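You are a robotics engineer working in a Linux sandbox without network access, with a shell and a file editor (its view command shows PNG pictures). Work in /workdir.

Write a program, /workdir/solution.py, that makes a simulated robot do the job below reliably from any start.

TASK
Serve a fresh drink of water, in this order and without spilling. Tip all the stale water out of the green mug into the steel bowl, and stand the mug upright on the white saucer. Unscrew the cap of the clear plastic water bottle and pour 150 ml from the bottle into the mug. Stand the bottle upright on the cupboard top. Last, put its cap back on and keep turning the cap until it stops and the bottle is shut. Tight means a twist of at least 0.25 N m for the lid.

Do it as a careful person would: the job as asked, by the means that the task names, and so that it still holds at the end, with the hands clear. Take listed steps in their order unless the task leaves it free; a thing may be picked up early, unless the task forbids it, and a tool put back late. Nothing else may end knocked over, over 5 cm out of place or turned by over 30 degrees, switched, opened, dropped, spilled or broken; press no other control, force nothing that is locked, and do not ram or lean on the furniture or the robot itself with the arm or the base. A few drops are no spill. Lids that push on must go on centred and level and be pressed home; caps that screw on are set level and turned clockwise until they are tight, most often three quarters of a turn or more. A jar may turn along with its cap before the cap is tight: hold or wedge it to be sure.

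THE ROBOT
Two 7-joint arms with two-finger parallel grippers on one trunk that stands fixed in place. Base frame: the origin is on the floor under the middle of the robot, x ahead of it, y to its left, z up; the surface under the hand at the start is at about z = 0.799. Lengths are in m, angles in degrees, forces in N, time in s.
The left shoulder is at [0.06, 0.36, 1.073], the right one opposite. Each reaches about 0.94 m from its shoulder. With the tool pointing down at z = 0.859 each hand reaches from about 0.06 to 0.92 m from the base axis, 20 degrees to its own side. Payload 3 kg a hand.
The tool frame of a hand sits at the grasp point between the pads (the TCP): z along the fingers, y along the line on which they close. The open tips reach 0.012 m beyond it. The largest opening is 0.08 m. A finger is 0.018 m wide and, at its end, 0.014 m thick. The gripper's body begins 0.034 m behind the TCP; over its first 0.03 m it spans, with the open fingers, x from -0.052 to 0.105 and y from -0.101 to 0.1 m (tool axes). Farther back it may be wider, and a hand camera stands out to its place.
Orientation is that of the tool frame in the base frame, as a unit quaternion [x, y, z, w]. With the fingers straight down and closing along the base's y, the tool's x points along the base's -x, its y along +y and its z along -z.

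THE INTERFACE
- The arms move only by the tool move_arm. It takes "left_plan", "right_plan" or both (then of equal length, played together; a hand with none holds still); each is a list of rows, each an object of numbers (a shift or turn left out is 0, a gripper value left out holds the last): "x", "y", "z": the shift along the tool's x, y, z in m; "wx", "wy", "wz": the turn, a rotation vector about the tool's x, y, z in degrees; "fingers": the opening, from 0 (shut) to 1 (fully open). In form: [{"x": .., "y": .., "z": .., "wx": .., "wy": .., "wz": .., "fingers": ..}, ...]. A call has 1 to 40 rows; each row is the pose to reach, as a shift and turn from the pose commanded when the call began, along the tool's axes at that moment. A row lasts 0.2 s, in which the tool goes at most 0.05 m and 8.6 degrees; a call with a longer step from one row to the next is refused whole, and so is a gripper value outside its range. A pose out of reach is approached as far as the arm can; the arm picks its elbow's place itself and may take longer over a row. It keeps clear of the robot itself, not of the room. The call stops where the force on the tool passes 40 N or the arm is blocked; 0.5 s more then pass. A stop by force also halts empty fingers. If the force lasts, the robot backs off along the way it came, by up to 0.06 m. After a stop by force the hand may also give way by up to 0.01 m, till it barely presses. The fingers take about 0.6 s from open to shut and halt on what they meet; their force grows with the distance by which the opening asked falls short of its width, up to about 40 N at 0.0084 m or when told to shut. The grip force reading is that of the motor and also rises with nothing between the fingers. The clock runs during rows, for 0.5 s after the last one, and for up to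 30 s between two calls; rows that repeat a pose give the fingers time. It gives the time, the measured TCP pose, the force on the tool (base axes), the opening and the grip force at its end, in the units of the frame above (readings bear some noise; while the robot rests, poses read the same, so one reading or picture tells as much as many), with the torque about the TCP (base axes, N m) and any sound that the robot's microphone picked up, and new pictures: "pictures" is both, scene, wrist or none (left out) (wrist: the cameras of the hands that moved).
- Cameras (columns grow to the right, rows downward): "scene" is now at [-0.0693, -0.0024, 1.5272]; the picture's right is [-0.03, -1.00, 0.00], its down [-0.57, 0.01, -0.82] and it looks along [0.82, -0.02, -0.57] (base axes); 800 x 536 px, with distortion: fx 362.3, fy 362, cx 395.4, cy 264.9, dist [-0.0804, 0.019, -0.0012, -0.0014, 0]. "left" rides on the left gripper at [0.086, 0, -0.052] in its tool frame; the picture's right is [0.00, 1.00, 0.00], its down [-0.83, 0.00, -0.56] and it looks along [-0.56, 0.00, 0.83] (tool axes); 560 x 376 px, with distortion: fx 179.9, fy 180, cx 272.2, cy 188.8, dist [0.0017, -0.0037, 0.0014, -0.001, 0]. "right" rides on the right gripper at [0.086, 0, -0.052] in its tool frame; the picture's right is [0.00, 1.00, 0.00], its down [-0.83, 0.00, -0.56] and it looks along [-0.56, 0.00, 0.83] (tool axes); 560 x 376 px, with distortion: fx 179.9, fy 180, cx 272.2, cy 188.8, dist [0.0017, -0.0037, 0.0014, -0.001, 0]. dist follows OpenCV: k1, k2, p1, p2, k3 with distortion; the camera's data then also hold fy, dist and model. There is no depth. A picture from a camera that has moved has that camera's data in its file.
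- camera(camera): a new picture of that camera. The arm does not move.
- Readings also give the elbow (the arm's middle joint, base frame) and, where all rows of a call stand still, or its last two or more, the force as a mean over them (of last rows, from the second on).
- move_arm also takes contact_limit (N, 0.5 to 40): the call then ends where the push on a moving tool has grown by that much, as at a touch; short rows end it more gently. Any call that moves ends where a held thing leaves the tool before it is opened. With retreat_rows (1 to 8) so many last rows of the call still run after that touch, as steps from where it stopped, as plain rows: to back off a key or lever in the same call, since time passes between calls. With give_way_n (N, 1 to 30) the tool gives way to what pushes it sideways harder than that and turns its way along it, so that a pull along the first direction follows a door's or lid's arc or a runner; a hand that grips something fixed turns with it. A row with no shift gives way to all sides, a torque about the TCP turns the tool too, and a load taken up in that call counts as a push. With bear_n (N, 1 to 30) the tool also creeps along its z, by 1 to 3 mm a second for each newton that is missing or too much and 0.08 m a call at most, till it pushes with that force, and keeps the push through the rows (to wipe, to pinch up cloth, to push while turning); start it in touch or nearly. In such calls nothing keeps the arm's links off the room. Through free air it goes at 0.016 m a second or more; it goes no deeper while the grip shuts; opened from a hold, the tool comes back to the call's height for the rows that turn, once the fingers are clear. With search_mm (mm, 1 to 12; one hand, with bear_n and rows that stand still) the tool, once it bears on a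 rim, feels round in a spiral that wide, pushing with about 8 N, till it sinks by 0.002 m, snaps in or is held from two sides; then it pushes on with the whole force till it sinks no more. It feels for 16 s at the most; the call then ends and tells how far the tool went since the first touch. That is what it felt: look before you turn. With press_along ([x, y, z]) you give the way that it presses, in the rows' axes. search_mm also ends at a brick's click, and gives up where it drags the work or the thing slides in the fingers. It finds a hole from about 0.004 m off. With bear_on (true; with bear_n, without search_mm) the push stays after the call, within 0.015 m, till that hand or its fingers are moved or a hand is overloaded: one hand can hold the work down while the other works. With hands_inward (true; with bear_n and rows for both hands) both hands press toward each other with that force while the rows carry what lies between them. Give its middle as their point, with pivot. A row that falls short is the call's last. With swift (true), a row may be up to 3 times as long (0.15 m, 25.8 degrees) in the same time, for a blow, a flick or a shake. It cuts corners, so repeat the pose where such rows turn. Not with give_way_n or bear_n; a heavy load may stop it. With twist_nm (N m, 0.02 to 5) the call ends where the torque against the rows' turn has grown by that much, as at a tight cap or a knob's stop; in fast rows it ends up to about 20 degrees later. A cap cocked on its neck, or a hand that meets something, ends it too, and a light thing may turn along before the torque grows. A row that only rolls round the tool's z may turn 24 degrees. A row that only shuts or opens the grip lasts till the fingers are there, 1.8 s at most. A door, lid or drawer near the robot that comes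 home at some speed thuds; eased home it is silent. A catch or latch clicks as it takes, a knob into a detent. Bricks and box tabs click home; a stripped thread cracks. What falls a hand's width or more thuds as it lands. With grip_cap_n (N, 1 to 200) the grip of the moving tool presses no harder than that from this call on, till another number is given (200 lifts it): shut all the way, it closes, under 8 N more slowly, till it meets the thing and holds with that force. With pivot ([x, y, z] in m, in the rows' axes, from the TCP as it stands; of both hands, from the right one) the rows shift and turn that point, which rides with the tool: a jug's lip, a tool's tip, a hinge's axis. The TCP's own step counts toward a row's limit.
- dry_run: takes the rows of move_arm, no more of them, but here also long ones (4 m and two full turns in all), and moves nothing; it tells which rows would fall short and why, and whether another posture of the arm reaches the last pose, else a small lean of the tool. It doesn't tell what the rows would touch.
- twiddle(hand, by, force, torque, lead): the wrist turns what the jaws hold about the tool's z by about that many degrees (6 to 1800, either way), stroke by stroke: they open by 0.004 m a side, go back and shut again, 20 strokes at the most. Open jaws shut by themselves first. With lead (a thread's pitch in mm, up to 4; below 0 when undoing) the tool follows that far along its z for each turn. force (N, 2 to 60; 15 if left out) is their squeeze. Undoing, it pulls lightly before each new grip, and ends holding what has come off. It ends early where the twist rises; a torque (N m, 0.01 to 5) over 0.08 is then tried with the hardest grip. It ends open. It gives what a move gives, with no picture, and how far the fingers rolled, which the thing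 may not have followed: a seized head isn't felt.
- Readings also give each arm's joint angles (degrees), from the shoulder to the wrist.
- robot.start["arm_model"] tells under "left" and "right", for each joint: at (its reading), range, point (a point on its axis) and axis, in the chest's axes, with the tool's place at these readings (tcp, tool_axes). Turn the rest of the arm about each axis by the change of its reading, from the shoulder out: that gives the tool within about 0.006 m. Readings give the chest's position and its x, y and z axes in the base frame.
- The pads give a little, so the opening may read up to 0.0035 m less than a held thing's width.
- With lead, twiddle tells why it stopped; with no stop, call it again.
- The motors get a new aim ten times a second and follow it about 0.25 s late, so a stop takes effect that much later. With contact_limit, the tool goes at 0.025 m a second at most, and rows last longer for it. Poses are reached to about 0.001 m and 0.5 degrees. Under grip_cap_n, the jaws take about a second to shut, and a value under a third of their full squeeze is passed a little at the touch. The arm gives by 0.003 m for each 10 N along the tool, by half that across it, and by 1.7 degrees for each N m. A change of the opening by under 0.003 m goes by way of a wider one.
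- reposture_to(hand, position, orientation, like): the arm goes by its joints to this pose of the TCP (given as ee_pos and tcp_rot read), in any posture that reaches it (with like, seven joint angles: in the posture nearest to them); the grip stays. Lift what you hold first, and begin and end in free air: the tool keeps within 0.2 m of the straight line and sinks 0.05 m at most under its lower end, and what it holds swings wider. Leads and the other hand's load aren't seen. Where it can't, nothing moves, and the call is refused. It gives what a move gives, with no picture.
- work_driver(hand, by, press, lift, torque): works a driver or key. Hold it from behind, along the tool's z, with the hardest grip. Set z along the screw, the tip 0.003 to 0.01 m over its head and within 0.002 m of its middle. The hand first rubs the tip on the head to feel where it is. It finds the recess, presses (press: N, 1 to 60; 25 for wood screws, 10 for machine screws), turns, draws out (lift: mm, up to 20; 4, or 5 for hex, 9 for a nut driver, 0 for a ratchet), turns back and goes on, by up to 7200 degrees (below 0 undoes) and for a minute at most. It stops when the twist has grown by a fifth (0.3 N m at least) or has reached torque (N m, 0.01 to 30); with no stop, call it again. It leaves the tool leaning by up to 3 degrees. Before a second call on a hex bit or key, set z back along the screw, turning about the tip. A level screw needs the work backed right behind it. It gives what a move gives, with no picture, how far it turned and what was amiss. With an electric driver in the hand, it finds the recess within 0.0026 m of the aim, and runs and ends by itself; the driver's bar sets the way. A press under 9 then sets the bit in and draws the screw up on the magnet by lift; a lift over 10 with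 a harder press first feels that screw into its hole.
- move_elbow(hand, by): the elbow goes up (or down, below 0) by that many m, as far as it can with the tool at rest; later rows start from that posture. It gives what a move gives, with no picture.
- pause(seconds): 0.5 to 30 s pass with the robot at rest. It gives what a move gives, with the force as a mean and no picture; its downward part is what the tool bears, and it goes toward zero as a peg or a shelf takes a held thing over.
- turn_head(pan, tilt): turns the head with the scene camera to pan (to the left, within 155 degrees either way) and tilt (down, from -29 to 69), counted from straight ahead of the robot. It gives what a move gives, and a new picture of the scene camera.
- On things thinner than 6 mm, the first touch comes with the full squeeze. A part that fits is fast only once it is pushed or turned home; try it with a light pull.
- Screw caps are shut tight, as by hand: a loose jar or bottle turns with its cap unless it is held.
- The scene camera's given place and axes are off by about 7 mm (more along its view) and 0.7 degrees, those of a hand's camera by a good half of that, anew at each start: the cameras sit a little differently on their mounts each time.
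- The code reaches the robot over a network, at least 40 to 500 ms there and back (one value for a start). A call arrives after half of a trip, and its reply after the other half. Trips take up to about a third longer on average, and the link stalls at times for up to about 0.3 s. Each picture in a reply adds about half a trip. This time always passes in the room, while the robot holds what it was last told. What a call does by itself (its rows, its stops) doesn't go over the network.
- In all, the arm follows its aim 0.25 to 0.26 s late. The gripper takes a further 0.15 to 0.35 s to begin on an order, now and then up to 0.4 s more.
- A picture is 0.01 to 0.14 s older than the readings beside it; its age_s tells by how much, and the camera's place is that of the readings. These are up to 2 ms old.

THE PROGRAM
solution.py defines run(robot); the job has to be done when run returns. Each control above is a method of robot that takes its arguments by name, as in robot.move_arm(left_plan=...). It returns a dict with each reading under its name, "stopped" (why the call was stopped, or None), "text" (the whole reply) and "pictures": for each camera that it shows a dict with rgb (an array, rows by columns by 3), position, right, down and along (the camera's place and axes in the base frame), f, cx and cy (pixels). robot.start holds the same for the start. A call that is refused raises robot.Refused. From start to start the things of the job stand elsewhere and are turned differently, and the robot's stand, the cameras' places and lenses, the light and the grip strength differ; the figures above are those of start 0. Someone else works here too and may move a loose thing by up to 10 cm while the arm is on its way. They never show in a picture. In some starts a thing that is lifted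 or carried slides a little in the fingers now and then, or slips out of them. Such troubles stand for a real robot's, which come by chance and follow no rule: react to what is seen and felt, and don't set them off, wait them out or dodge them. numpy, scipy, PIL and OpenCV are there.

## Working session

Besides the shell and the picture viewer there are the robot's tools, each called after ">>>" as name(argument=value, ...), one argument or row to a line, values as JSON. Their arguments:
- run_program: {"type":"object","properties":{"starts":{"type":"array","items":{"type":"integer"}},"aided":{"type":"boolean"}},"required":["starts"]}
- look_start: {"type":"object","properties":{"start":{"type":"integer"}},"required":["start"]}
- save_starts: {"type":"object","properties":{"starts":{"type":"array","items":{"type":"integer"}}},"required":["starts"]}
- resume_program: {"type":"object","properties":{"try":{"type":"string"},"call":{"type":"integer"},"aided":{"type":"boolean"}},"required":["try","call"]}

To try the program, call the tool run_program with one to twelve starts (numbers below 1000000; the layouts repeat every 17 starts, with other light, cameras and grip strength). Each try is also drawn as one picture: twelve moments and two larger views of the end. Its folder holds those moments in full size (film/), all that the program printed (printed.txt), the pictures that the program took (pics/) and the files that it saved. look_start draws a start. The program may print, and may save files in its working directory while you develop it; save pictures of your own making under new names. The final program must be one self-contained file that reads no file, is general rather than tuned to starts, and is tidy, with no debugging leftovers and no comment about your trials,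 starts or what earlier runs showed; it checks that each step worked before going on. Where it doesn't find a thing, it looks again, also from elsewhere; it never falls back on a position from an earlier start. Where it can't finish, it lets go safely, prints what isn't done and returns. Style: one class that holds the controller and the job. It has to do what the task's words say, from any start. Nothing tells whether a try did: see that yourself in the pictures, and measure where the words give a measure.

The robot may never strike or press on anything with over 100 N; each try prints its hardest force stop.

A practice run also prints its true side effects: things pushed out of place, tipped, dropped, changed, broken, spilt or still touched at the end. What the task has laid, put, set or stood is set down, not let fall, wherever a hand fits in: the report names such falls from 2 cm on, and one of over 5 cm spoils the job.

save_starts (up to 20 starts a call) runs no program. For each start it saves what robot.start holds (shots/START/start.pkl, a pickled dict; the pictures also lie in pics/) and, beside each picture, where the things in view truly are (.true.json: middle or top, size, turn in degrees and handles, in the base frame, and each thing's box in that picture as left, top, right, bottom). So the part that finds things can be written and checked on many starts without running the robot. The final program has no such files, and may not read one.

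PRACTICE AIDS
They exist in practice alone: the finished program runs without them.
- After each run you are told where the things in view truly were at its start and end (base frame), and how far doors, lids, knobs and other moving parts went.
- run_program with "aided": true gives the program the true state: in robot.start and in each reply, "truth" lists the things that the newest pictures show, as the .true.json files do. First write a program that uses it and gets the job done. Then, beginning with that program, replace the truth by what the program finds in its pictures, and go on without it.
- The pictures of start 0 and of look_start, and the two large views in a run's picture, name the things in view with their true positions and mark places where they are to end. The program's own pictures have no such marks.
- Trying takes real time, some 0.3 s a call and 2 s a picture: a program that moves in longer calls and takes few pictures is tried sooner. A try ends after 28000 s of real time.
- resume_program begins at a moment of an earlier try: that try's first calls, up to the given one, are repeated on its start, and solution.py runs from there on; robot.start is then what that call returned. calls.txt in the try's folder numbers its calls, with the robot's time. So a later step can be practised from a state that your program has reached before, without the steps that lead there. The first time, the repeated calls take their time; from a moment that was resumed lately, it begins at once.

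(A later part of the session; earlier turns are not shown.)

>>> run_program(
  starts=[18,19,20,21,22,23],
  aided=true,
)

```text
start 18: the program ran to its end; ended at 113 s after 76 calls; force stops 0; side effects: water is still touched; picture: runs/007_start18/film.png
truly, at the start (base frame, m): mug middle [0.626, 0.003, 0.847], turned -112.0 degrees; steel bowl middle [0.915, -0.042, 0.835], turned -34.0 degrees; saucer middle [0.691, -0.158, 0.81], turned -90.0 degrees; water bottle middle [0.626, 0.26, 0.906], turned -2.0 degrees; cupboard top top [0.791, -0.15, 0.8], turned -90.0 degrees; lid middle [0.626, 0.26, 1.01], turned -2.0 degrees; kettle lid middle [0.832, 0.295, 1.015], turned to -0.0 degrees (shut 0.0, open 82.0); box lid middle [0.711, -0.32, 0.897], turned -90.0 degrees; gift box middle [0.711, -0.32, 0.848], turned -90.0 degrees; kettle middle [0.831, 0.267, 0.914], turned -90.0 degrees; kettle switch middle [0.734, 0.242, 0.838], turned to 0.0 degrees (shut 0.0, open 14.0)
truly, at the end (base frame, m): mug middle [0.706, -0.171, 0.854], turned -43.0 degrees; steel bowl middle [0.915, -0.042, 0.835], turned -34.0 degrees; saucer middle [0.691, -0.158, 0.81], turned -90.0 degrees; water bottle middle [0.644, 0.076, 0.907], turned -9.0 degrees; cupboard top top [0.791, -0.15, 0.8], turned -90.0 degrees; lid middle [0.644, 0.076, 1.01], turned -9.0 degrees; kettle switch middle [0.734, 0.242, 0.838], turned to 0.0 degrees (shut 0.0, open 14.0); kettle middle [0.831, 0.267, 0.914], turned -90.0 degrees; kettle lid middle [0.832, 0.295, 1.015], turned to -0.0 degrees (shut 0.0, open 82.0); kettle base middle [0.831, 0.298, 0.811], turned -90.0 degrees; dial middle [0.921, -0.21, 0.848], turned to 0.0 degrees (shut 0.0, open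 355.0); kitchen timer middle [0.921, -0.21, 0.817], turned -90.0 degrees; box lid middle [0.711, -0.32, 0.897], turned -90.0 degrees; gift box middle [0.711, -0.32, 0.848], turned -90.0 degrees; left cupboard door middle [0.565, 0.149, 0.441], turned to 0.0 degrees (shut 0.0, open 108.0)
truly, parts that move: kettle lid turns from 0 (shut) to 82 (open) degrees: -0 at the start, -0 to -0 on the way, -0 at the end; kettle switch turns from 0 (shut) to 14 (open) degrees: 0 at the start, 0 to 0 on the way, 0 at the end; dial turns from 0 (shut) to 355 (open) degrees: 0 at the start, 0 to 0 on the way, 0 at the end; left cupboard door turns from 0 (shut) to 108 (open) degrees: 0 at the start, 0 to 0 on the way, 0 at the end

start 19: the program ran to its end; ended at 119 s after 77 calls; force stops 0; side effects: water is still touched; picture: runs/007_start19/film.png
truly, at the start (base frame, m): mug middle [0.77, 0.07, 0.847], turned -103.0 degrees; steel bowl middle [0.937, 0.034, 0.835], turned 175.0 degrees; saucer middle [0.668, -0.136, 0.81], turned -98.0 degrees; water bottle middle [0.674, 0.252, 0.906], turned -145.0 degrees; cupboard top top [0.791, -0.15, 0.8], turned -90.0 degrees; lid middle [0.674, 0.252, 1.01], turned -145.0 degrees; kettle lid middle [0.832, 0.295, 1.015], turned to -0.0 degrees (shut 0.0, open 82.0); box lid middle [0.711, -0.32, 0.897], turned -90.0 degrees; kettle switch middle [0.734, 0.242, 0.838], turned to 0.0 degrees (shut 0.0, open 14.0); gift box middle [0.711, -0.32, 0.848], turned -90.0 degrees; kettle middle [0.831, 0.267, 0.914], turned -90.0 degrees
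truly, at the end (base frame, m): mug middle [0.682, -0.148, 0.854], turned -38.0 degrees; steel bowl middle [0.937, 0.034, 0.835], turned 175.0 degrees; saucer middle [0.668, -0.136, 0.81], turned -98.0 degrees; water bottle middle [0.645, 0.075, 0.906], turned -165.0 degrees; cupboard top top [0.791, -0.15, 0.8], turned -90.0 degrees; lid middle [0.645, 0.075, 1.01], turned -165.0 degrees; kettle switch middle [0.734, 0.242, 0.838], turned to 0.0 degrees (shut 0.0, open 14.0); kettle middle [0.831, 0.267, 0.914], turned -90.0 degrees; kettle lid middle [0.832, 0.295, 1.015], turned to -0.0 degrees (shut 0.0, open 82.0); kettle base middle [0.831, 0.298, 0.811], turned -90.0 degrees; dial middle [0.921, -0.21, 0.848], turned to 0.0 degrees (shut 0.0, open 355.0); kitchen timer middle [0.921, -0.21, 0.817], turned -90.0 degrees; box lid middle [0.711, -0.32, 0.897], turned -90.0 degrees; gift box middle [0.711, -0.32, 0.848], turned -90.0 degrees; left cupboard door middle [0.565, 0.149, 0.441], turned to 0.0 degrees (shut 0.0, open 108.0)
truly, parts that move: kettle lid turns from 0 (shut) to 82 (open) degrees: -0 at the start, -0 to -0 on the way, -0 at the end; kettle switch turns from 0 (shut) to 14 (open) degrees: 0 at the start, 0 to 0 on the way, 0 at the end; dial turns from 0 (shut) to 355 (open) degrees: 0 at the start, 0 to 0 on the way, 0 at the end; left cupboard door turns from 0 (shut) to 108 (open) degrees: 0 at the start, 0 to 0 on the way, 0 at the end

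start 20: the program ran to its end; ended at 98 s after 58 calls; force stops 0; side effects: water is still touched; picture: runs/007_start20/film.png
truly, at the start (base frame, m): mug middle [0.653, 0.141, 0.847], turned -50.0 degrees; steel bowl middle [0.903, 0.006, 0.835], turned -64.0 degrees; saucer middle [0.691, -0.158, 0.81], turned -90.0 degrees; water bottle middle [0.668, 0.357, 0.906], turned 172.0 degrees; cupboard top top [0.791, -0.15, 0.8], turned -90.0 degrees; lid middle [0.668, 0.357, 1.01], turned 172.0 degrees; box lid middle [0.711, -0.32, 0.897], turned -90.0 degrees; kettle lid middle [0.832, 0.295, 1.015], turned to -0.0 degrees (shut 0.0, open 82.0); gift box middle [0.711, -0.32, 0.848], turned -90.0 degrees; kettle switch middle [0.734, 0.242, 0.838], turned to 0.0 degrees (shut 0.0, open 14.0)
truly, at the end (base frame, m): mug middle [0.697, -0.175, 0.854], turned -72.0 degrees; steel bowl middle [0.903, 0.006, 0.835], turned -64.0 degrees; saucer middle [0.691, -0.158, 0.81], turned -90.0 degrees; water bottle middle [0.647, 0.075, 0.906], turned 152.0 degrees; cupboard top top [0.791, -0.15, 0.8], turned -90.0 degrees; lid middle [0.647, 0.075, 1.01], turned 152.0 degrees; kettle switch middle [0.734, 0.242, 0.838], turned to 0.0 degrees (shut 0.0, open 14.0); kettle middle [0.831, 0.267, 0.914], turned -90.0 degrees; kettle lid middle [0.832, 0.295, 1.015], turned to -0.0 degrees (shut 0.0, open 82.0); kettle base middle [0.831, 0.298, 0.811], turned -90.0 degrees; dial middle [0.921, -0.21, 0.848], turned to 0.0 degrees (shut 0.0, open 355.0); kitchen timer middle [0.921, -0.21, 0.817], turned -90.0 degrees; box lid middle [0.711, -0.32, 0.897], turned -90.0 degrees; gift box middle [0.711, -0.32, 0.848], turned -90.0 degrees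; left cupboard door middle [0.565, 0.149, 0.441], turned to 0.0 degrees (shut 0.0, open 108.0)
truly, parts that move: kettle lid turns from 0 (shut) to 82 (open) degrees: -0 at the start, -0 to -0 on the way, -0 at the end; kettle switch turns from 0 (shut) to 14 (open) degrees: 0 at the start, 0 to 0 on the way, 0 at the end; dial turns from 0 (shut) to 355 (open) degrees: 0 at the start, 0 to 0 on the way, 0 at the end; left cupboard door turns from 0 (shut) to 108 (open) degrees: 0 at the start, 0 to 0 on the way, 0 at the end

start 21: the program ran to its end; ended at 140 s after 75 calls; force stops 0; side effects: water is still touched; picture: runs/007_start21/film.png
truly, at the start (base frame, m): mug middle [0.692, -0.017, 0.847], turned 166.0 degrees; steel bowl middle [0.876, -0.078, 0.835], turned -85.0 degrees; saucer middle [0.691, -0.158, 0.81], turned -90.0 degrees; water bottle middle [0.659, 0.187, 0.906], turned -72.0 degrees; cupboard top top [0.791, -0.15, 0.8], turned -90.0 degrees; lid middle [0.659, 0.187, 1.01], turned -73.0 degrees; box lid middle [0.711, -0.32, 0.897], turned -90.0 degrees; kettle lid middle [0.832, 0.295, 1.015], turned to -0.0 degrees (shut 0.0, open 82.0); gift box middle [0.711, -0.32, 0.848], turned -90.0 degrees; kettle switch middle [0.734, 0.242, 0.838], turned to 0.0 degrees (shut 0.0, open 14.0); kettle middle [0.831, 0.267, 0.914], turned -90.0 degrees
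truly, at the end (base frame, m): mug middle [0.709, -0.159, 0.854], turned -1.0 degrees; steel bowl middle [0.876, -0.078, 0.835], turned -85.0 degrees; saucer middle [0.691, -0.158, 0.81], turned -90.0 degrees; water bottle middle [0.645, 0.076, 0.906], turned -82.0 degrees; cupboard top top [0.791, -0.15, 0.8], turned -90.0 degrees; lid middle [0.645, 0.076, 1.01], turned -82.0 degrees; kettle switch middle [0.734, 0.242, 0.838], turned to 0.0 degrees (shut 0.0, open 14.0); kettle middle [0.831, 0.267, 0.914], turned -90.0 degrees; kettle lid middle [0.832, 0.295, 1.015], turned to -0.0 degrees (shut 0.0, open 82.0); kettle base middle [0.831, 0.298, 0.811], turned -90.0 degrees; dial middle [0.921, -0.21, 0.848], turned to 0.0 degrees (shut 0.0, open 355.0); kitchen timer middle [0.921, -0.21, 0.817], turned -90.0 degrees; box lid middle [0.711, -0.32, 0.897], turned -90.0 degrees; gift box middle [0.711, -0.32, 0.848], turned -90.0 degrees; left cupboard door middle [0.565, 0.149, 0.441], turned to 0.0 degrees (shut 0.0, open 108.0)
truly, parts that move: kettle lid turns from 0 (shut) to 82 (open) degrees: -0 at the start, -0 to -0 on the way, -0 at the end; kettle switch turns from 0 (shut) to 14 (open) degrees: 0 at the start, 0 to 0 on the way, 0 at the end; dial turns from 0 (shut) to 355 (open) degrees: 0 at the start, 0 to 0 on the way, 0 at the end; left cupboard door turns from 0 (shut) to 108 (open) degrees: 0 at the start, 0 to 0 on the way, 0 at the end

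start 22: the program ran to its end; ended at 130 s after 75 calls; force stops 0; side effects: water is still touched; picture: runs/007_start22/film.png
truly, at the start (base frame, m): mug middle [0.702, 0.0, 0.847], turned 180.0 degrees; steel bowl middle [0.934, 0.052, 0.835], turned -4.0 degrees; saucer middle [0.691, -0.158, 0.81], turned -90.0 degrees; water bottle middle [0.657, 0.119, 0.906], turned 54.0 degrees; cupboard top top [0.791, -0.15, 0.8], turned -90.0 degrees; lid middle [0.657, 0.119, 1.01], turned 54.0 degrees; box lid middle [0.711, -0.32, 0.897], turned -90.0 degrees; kettle lid middle [0.832, 0.295, 1.015], turned to -0.0 degrees (shut 0.0, open 82.0); gift box middle [0.711, -0.32, 0.848], turned -90.0 degrees; kettle switch middle [0.734, 0.242, 0.838], turned to 0.0 degrees (shut 0.0, open 14.0); kettle middle [0.831, 0.267, 0.914], turned -90.0 degrees
truly, at the end (base frame, m): mug middle [0.709, -0.156, 0.854], turned 5.0 degrees; steel bowl middle [0.934, 0.052, 0.835], turned -4.0 degrees; saucer middle [0.691, -0.158, 0.81], turned -90.0 degrees; water bottle middle [0.645, 0.077, 0.907], turned 55.0 degrees; cupboard top top [0.791, -0.15, 0.8], turned -90.0 degrees; lid middle [0.645, 0.077, 1.01], turned 55.0 degrees; kettle switch middle [0.734, 0.242, 0.838], turned to 0.0 degrees (shut 0.0, open 14.0); kettle middle [0.831, 0.267, 0.914], turned -90.0 degrees; kettle lid middle [0.832, 0.295, 1.015], turned to -0.0 degrees (shut 0.0, open 82.0); kettle base middle [0.831, 0.298, 0.811], turned -90.0 degrees; dial middle [0.921, -0.21, 0.848], turned to 0.0 degrees (shut 0.0, open 355.0); kitchen timer middle [0.921, -0.21, 0.817], turned -90.0 degrees; box lid middle [0.711, -0.32, 0.897], turned -90.0 degrees; gift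 box middle [0.711, -0.32, 0.848], turned -90.0 degrees; left cupboard door middle [0.565, 0.149, 0.441], turned to 0.0 degrees (shut 0.0, open 108.0)
truly, parts that move: kettle lid turns from 0 (shut) to 82 (open) degrees: -0 at the start, -0 to -0 on the way, -0 at the end; kettle switch turns from 0 (shut) to 14 (open) degrees: 0 at the start, 0 to 0 on the way, 0 at the end; dial turns from 0 (shut) to 355 (open) degrees: 0 at the start, 0 to 0 on the way, 0 at the end; left cupboard door turns from 0 (shut) to 108 (open) degrees: 0 at the start, 0 to 0 on the way, 0 at the end

start 23: the program ran to its end; ended at 98 s after 58 calls; force stops 0; side effects: water is still touched; picture: runs/007_start23/film.png
truly, at the start (base frame, m): mug middle [0.609, 0.262, 0.847], turned 95.0 degrees; steel bowl middle [0.864, 0.054, 0.835], turned 92.0 degrees; saucer middle [0.656, 0.031, 0.81], turned -119.0 degrees; water bottle middle [0.619, 0.402, 0.906], turned 132.0 degrees; cupboard top top [0.791, -0.1, 0.8], turned -90.0 degrees; lid middle [0.619, 0.402, 1.01], turned 132.0 degrees; box lid middle [0.711, -0.27, 0.897], turned -90.0 degrees; kettle lid middle [0.832, 0.344, 1.015], turned to -0.0 degrees (shut 0.0, open 82.0); gift box middle [0.711, -0.27, 0.848], turned -90.0 degrees; kettle switch middle [0.735, 0.292, 0.838], turned to 0.0 degrees (shut 0.0, open 14.0)
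truly, at the end (base frame, m): mug middle [0.666, 0.045, 0.854], turned 55.0 degrees; steel bowl middle [0.864, 0.054, 0.835], turned 92.0 degrees; saucer middle [0.656, 0.031, 0.81], turned -119.0 degrees; water bottle middle [0.621, 0.161, 0.906], turned 113.0 degrees; cupboard top top [0.791, -0.1, 0.8], turned -90.0 degrees; lid middle [0.621, 0.161, 1.01], turned 113.0 degrees; kettle switch middle [0.735, 0.292, 0.838], turned to 0.0 degrees (shut 0.0, open 14.0); kettle middle [0.831, 0.316, 0.914], turned -90.0 degrees; kettle lid middle [0.832, 0.344, 1.015], turned to -0.0 degrees (shut 0.0, open 82.0); kettle base middle [0.831, 0.348, 0.811], turned -90.0 degrees; left cupboard door middle [0.565, 0.199, 0.441], turned to 0.0 degrees (shut 0.0, open 108.0); dial middle [0.921, -0.16, 0.848], turned to 0.0 degrees (shut 0.0, open 355.0); box lid middle [0.711, -0.27, 0.897], turned -90.0 degrees; gift box middle [0.711, -0.27, 0.848], turned -90.0 degrees; kitchen timer middle [0.921, -0.16, 0.817], turned -90.0 degrees
truly, parts that move: kettle lid turns from 0 (shut) to 82 (open) degrees: -0 at the start, -0 to -0 on the way, -0 at the end; kettle switch turns from 0 (shut) to 14 (open) degrees: 0 at the start, 0 to 0 on the way, 0 at the end; dial turns from 0 (shut) to 355 (open) degrees: 0 at the start, 0 to 0 on the way, 0 at the end; left cupboard door turns from 0 (shut) to 108 (open) degrees: 0 at the start, 0 to 0 on the way, 0 at the end
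```

```bash
cd /workdir/dev; cat ../runs/007_start*/printed.txt; cut -c1-200 ../runs/007_start21/log.txt | sed -e 's/<module>\///' | cut -c1-175
```

```text
  1 w   4 t   3.3 reposture survey/watch/reposture                        l p[0.6801, 0.3295, 1.1994] q[4, 11, -2, 85, 0, 84, -77] F[1.3, -1.1, -0.7] w0.0803
            mug ([0.692, -0.017, 0.847], 166.0, 0, {})
            steel bowl ([0.876, -0.078, 0.835], -85.0, 0, {})
            saucer ([0.691, -0.158, 0.81], -90.0, 0, {})
            water bottle ([0.659, 0.187, 0.906], -72.0, 0, {})
            lid ([0.659, 0.187, 1.01], -73.0, 0, {})
  2 w   8 t   6.5 reposture survey/watch/reposture                        r p[0.6801, -0.2094, 1.1996] q[9, 15, 5, 80, -1, 85, -66] F[-0.1, -1.2, 0.0] w0.0800
  3 w  11 t   6.5 camera    survey/look                         
  4 w  12 t   6.5 camera    survey/look                         
  5 w  15 t   6.5 camera    survey/look                         
  6 w  23 t  13.1 reposture take_mug/take/reposture                       r p[0.6764, -0.074, 1.1999] q[-3, 30, 42, 65, -20, 92, -146] F[-0.4, 0.1, 0.5] w0.0800
  7 w  25 t  13.1 camera    take/aim/look                                
  8 w  29 t  15.9 move_arm  take_mug/take/travel                          r p[0.6935, -0.066, 1.0651] q[-4, 34, 40, 80, -22, 75, -144] F[0.2, 0.4, 0.1] w0.0360
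  9 w  31 t  15.9 camera    take_mug/take/travel                         
 10 w  34 t  18.9 move_arm  take_mug/take/travel                          r p[0.7105, -0.0584, 0.9311] q[-2, 44, 35, 83, -27, 62, -141] F[-0.4, -0.7, 0.3] w0.0360
 11 w  37 t  18.9 camera    take/aim/look                                
 12 w  39 t  20.7 move_arm  serve_mug/take_mug/take                       r p[0.7113, -0.0584, 0.9115] q[-1, 45, 35, 83, -28, 60, -141] F[-0.4, 0.0, -0.2] w0.0360
 13 w  42 t  23.4 move_arm  serve_mug/take_mug/take                       r p[0.71, -0.0577, 0.8718] q[0, 48, 33, 84, -29, 57, -140] F[0.1, 0.4, 0.1] w0.0360
 14 w  44 t  23.4 camera    confirm_between_fingers/aim/look             
 15 w  47 t  25.4 move_arm  take_mug/take/grip                            r p[0.7101, -0.0572, 0.8719] q[-1, 49, 34, 84, -29, 56, -140] F[-1.7, 1.5, 1.8] w0.0060
            mug ([0.692, -0.016, 0.848], 165.0, 1, {})
 16 w  52 t  27.1 move_arm  serve_mug/take_mug/lift                       r p[0.7098, -0.0572, 0.8962] q[-1, 46, 34, 84, -28, 59, -141] F[-0.3, -0.4, -3.7] w0.0060
            mug ([0.692, -0.017, 0.871], 165.0, 1, {})
 17 w  55 t  28.9 pause     take_mug/lift/weigh                           1 L[-0.21, -0.07, 0.01] R[-0.08, -0.03, -3.5]
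            mug ([0.692, -0.017, 0.871], 165.0, 2, {})
 18 w  73 t  35.6 move_arm  serve_mug/take_mug                   r p[0.6807, 0.0182, 0.8953] q[23, 43, 11, 82, -9, 56, -8] F[-0.1, 0.1, -4.1] w0.0060
            mug ([0.722, 0.001, 0.871], 28.0, 1, {})
 19 w  81 t  38.6 move_arm  serve_mug/take_mug/set_down                   r p[0.6806, 0.0187, 0.8725] q[23, 45, 11, 82, -10, 54, -7] F[0.9, 0.8, -2.0] w0.0060 STOP stopped in 
            mug ([0.722, 0.001, 0.848], 28.0, 1, {})
 20 w  83 t  40.0 move_arm  take_mug/let_go/grip                          r p[0.6808, 0.0187, 0.8726] q[23, 45, 11, 81, -10, 55, -8] F[-0.2, 0.6, 0.8] w0.0360
            mug ([0.721, 0.002, 0.847], 28.0, 0, {})
 21 w  86 t  41.8 move_arm  serve_mug/take_mug/let_go                     r p[0.6805, 0.0184, 0.9334] q[23, 40, 12, 80, -9, 60, -8] F[0.3, -0.5, -0.3] w0.0360
 22 w  88 t  41.8 camera    serve_mug/take_mug/look                      
 23 w  95 t  46.9 move_arm  take/rise/travel                              r p[0.6406, -0.0076, 1.1992] q[22, 25, 14, 66, -6, 89, -10] F[-0.4, 0.7, -0.1] w0.0360
 24 w 100 t  50.9 reposture take_mug/take/reposture                       r p[0.6382, -0.0149, 1.2003] q[22, 1, 12, 118, -130, 37, -43] F[0.1, 0.1, 1.0] w0.0360
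 25 w 102 t  50.9 camera    take/aim/look                                
 26 w 106 t  54.1 move_arm  take_mug/take/travel                          r p[0.6365, -0.0157, 1.0403] q[24, 14, 13, 125, -142, 54, -27] F[-0.1, 0.0, 0.8] w0.0799
 27 w 107 t  54.1 camera    take_mug/take/travel                         
 28 w 111 t  57.4 move_arm  take_mug/take/travel                          r p[0.6376, -0.0136, 0.8744] q[27, 36, 12, 121, -148, 70, -18] F[0.1, -0.6, 0.8] w0.0799
 29 w 113 t  57.4 camera    take/aim/look                                
 30 w 115 t  59.1 move_arm  serve_mug/take_mug/take                       r p[0.6573, -0.0123, 0.8719] q[26, 38, 11, 117, -150, 68, -18] F[-1.2, -0.5, 0.0] w0.0799
 31 w 119 t  61.7 move_arm  serve_mug/take_mug/take                       r p[0.6974, -0.0082, 0.8691] q[25, 42, 10, 109, -151, 64, -20] F[-0.5, 0.7, 0.4] w0.0800
            mug ([0.722, 0.002, 0.847], 27.0, 0, {})
 32 w 121 t  61.7 camera    confirm_between_fingers/aim/look             
 33 w 125 t  64.2 move_arm  take_mug/take/grip                            r p[0.6973, -0.0074, 0.869] q[25, 42, 10, 109, -151, 64, -20] F[0.5, 1.4, 0.2] w0.0777
            mug ([0.722, 0.001, 0.848], 27.0, 0, {})
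 34 w 130 t  65.9 move_arm  serve_mug/take_mug/lift                       r p[0.6983, -0.008, 0.8943] q[25, 38, 10, 110, -150, 62, -21] F[0.4, 0.5, -3.9] w0.0777
            mug ([0.723, 0.001, 0.872], 27.0, 0, {})
 35 w 133 t  67.8 pause     take_mug/lift/weigh                           1 L[0.12, 0.1, 0.19] R[0.06, -0.15, -3.98]
            mug ([0.723, 0.001, 0.873], 27.0, 0, {})
 36 w 137 t  69.6 reposture take_mug/watch/reposture                      l p[0.6906, 0.1116, 1.1999] q[23, 24, -2, 66, 1, 90, -59] F[-1.2, -0.1, 0.0] w0.0803
            mug ([0.723, 0.0, 0.873], 27.0, 0, {})
 37 w 139 t  69.6 camera    serve_mug/empty_mug/look                     
            mug ([0.723, 0.002, 0.873], 27.0, 0, {})
 38 w 141 t  69.6 camera    serve_mug/empty_mug/look                     
            mug ([0.723, 0.001, 0.873], 27.0, 0, {})
 39 w 144 t  69.6 camera    serve_mug/empty_mug/look                     
 40 w 155 t  76.3 move_arm  empty_mug/carry_to/carry                      r p[0.8545, -0.1305, 0.9624] q[15, 45, 6, 87, -144, 46, -30] F[-0.1, -0.5, -4.4] w0.0777
            mug ([0.881, -0.127, 0.941], 14.0, 0, {})
 41 w 158 t  76.3 camera    empty_mug/carry_to/look                      
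 42 w 160 t  76.3 camera    serve_mug/empty_mug                 
 43 w 169 t  81.6 move_arm  stand_mug_on_saucer/carry_to/carry            r p[0.6849, -0.1548, 0.9133] q[23, 31, 8, 120, -124, 73, -26] F[-0.2, 0.5, -3.7] w0.0777
            mug ([0.711, -0.159, 0.891], -2.0, 0, {})
 44 w 171 t  81.6 camera    stand_mug_on_saucer/carry_to/look            
 45 w 174 t  83.2 move_arm  serve_mug/stand_mug_on_saucer        r p[0.6839, -0.1557, 0.8999] q[24, 33, 7, 120, -125, 74, -24] F[-0.1, -0.4, -3.9] w0.0777
            mug ([0.71, -0.16, 0.878], -2.0, 0, {})
 46 w 179 t  86.1 move_arm  serve_mug/stand_mug_on_saucer/set_down        r p[0.6839, -0.1557, 0.8753] q[24, 36, 7, 119, -126, 75, -23] F[0.7, -0.3, -3.1] w0.0777 STOP stopped
            mug ([0.71, -0.16, 0.854], -2.0, 0, {})
 47 w 182 t  87.7 move_arm  stand_mug_on_saucer/let_go/grip               r p[0.6839, -0.1556, 0.8754] q[24, 36, 7, 118, -126, 75, -23] F[0.2, -0.1, 0.0] w0.0800
 48 w 186 t  89.5 move_arm  serve_mug/stand_mug_on_saucer/let_go          r p[0.6298, -0.133, 0.8783] q[27, 33, 9, 126, -121, 80, -22] F[0.4, 0.8, 0.0] w0.0800
            mug ([0.709, -0.159, 0.854], -1.0, 0, {})
 49 w 188 t  89.5 camera    serve_mug/stand_mug_on_saucer/look           
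 50 w 190 t  89.5 camera    serve_mug/stand_mug_on_saucer/look           
 51 w 196 t  95.1 move_arm  stand_mug_on_saucer/rise/travel               r p[0.6291, -0.1331, 1.1999] q[24, -5, 10, 127, -106, 59, -54] F[-0.1, 1.1, -0.1] w0.0800
 52 w 201 t  98.7 reposture serve_water/watch/reposture                   r p[0.68, -0.2103, 1.1995] q[9, 15, 5, 80, -1, 85, -66] F[-0.5, -0.6, -0.2] w0.0800
 53 w 202 t  98.7 camera    serve_water/look                    
 54 w 205 t  98.7 camera    serve_water/look                    
 55 w 215 t 105.8 reposture take_bottle/take/reposture                    l p[0.6125, 0.2263, 1.2002] q[-1, -17, 8, 139, 130, 46, 42] F[1.3, -1.2, -1.4] w0.0803
 56 w 217 t 105.8 camera    take/aim/look                                
 57 w 220 t 108.8 move_arm  take_bottle/take/travel                       l p[0.6104, 0.2279, 1.0392] q[-2, 0, 6, 145, 138, 62, 23] F[-0.2, 0.1, 0.7] w0.0803
 58 w 222 t 108.8 camera    take_bottle/take/travel                      
 59 w 226 t 112.3 move_arm  take_bottle/take/travel                       l p[0.6136, 0.2254, 0.8711] q[-4, 28, 5, 139, 140, 79, 6] F[0.5, -0.1, -0.2] w0.0803
 60 w 228 t 112.3 camera    take/aim/look                                
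 61 w 230 t 114.0 move_arm  serve_water/take_bottle/take                  l p[0.6269, 0.2127, 0.869] q[-2, 29, 6, 136, 142, 77, 7] F[0.0, -0.6, 0.4] w0.0803
 62 w 234 t 116.6 move_arm  serve_water/take_bottle/take                  l p[0.6593, 0.1886, 0.8708] q[-1, 32, 7, 130, 143, 73, 8] F[0.3, 0.0, -0.2] w0.0803
 63 w 236 t 116.6 camera    confirm_between_fingers/aim/look             
 64 w 240 t 119.6 move_arm  take_bottle/take/grip                         l p[0.6592, 0.1886, 0.8708] q[-1, 32, 7, 130, 143, 73, 8] F[-0.9, -0.3, -0.1] w0.0600
            water bottle ([0.66, 0.188, 0.906], -72.0, 0, {})
            lid ([0.66, 0.188, 1.01], -72.0, 0, {})
 65 w 245 t 121.3 move_arm  serve_water/take_bottle/lift                  l p[0.6589, 0.1887, 0.896] q[-1, 28, 7, 131, 143, 71, 9] F[-0.2, -0.1, -4.5] w0.0600
            water bottle ([0.66, 0.188, 0.932], -72.0, 0, {})
            lid ([0.66, 0.188, 1.035], -72.0, 0, {})
 66 w 249 t 123.1 pause     take_bottle/lift/weigh                        1 L[0.13, 0.25, -3.87] R[-0.05, 0.32, 0.07]
            water bottle ([0.66, 0.188, 0.931], -72.0, 0, {})
 67 w 254 t 125.4 move_arm  take_bottle/stand_bottle/travel               l p[0.6447, 0.0765, 0.8935] q[5, 32, 12, 126, 142, 68, 8] F[-0.2, 0.3, -4.4] w0.0600
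            water bottle ([0.645, 0.076, 0.929], -82.0, 0, {})
            lid ([0.645, 0.076, 1.033], -82.0, 0, {})
 68 w 260 t 128.3 move_arm  take_bottle/stand_bottle/set_down             l p[0.6445, 0.0769, 0.8709] q[5, 35, 12, 124, 142, 69, 7] F[0.0, 0.7, -4.5] w0.0600 STOP stopped in r
            water bottle ([0.645, 0.076, 0.907], -82.0, 0, {})
            lid ([0.645, 0.076, 1.01], -82.0, 0, {})
 69 w 264 t 129.8 move_arm  take_bottle/stand_bottle/grip                 l p[0.6447, 0.0768, 0.8712] q[5, 35, 12, 124, 142, 69, 7] F[0.2, -0.3, 0.2] w0.0798
            water bottle ([0.645, 0.076, 0.906], -82.0, 0, {})
 70 w 265 t 130.9 move_arm  serve_water/take_bottle/stand_bottle          l p[0.6446, 0.0769, 0.8695] q[5, 35, 12, 124, 142, 69, 7] F[-1.0, 0.0, 0.5] w0.0798
 71 w 269 t 133.0 move_arm  take_bottle/stand_bottle/grip                 l p[0.6448, 0.077, 0.8696] q[5, 35, 12, 124, 142, 69, 7] F[0.6, 0.3, 0.5] w0.0600
            water bottle ([0.646, 0.076, 0.906], -82.0, 0, {})
            lid ([0.646, 0.076, 1.01], -82.0, 0, {})
 72 w 271 t 133.0 camera    _run_code/serve_water               
 73 w 276 t 136.2 reposture serve_water/reposture                r p[0.6059, 0.0461, 1.2001] q[9, 30, 42, 65, -19, 92, 1] F[-0.4, 0.2, 0.2] w0.0800
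            water bottle ([0.645, 0.076, 0.906], -82.0, 0, {})
            lid ([0.645, 0.076, 1.01], -82.0, 0, {})
 74 w 284 t 139.0 move_arm  serve_water/travel                   r p[0.6438, 0.0768, 1.0516] q[12, 41, 37, 70, -24, 77, 3] F[0.5, 0.1, -0.2] w0.0599
 75 w 286 t 139.0 camera    serve_water/look                    
```

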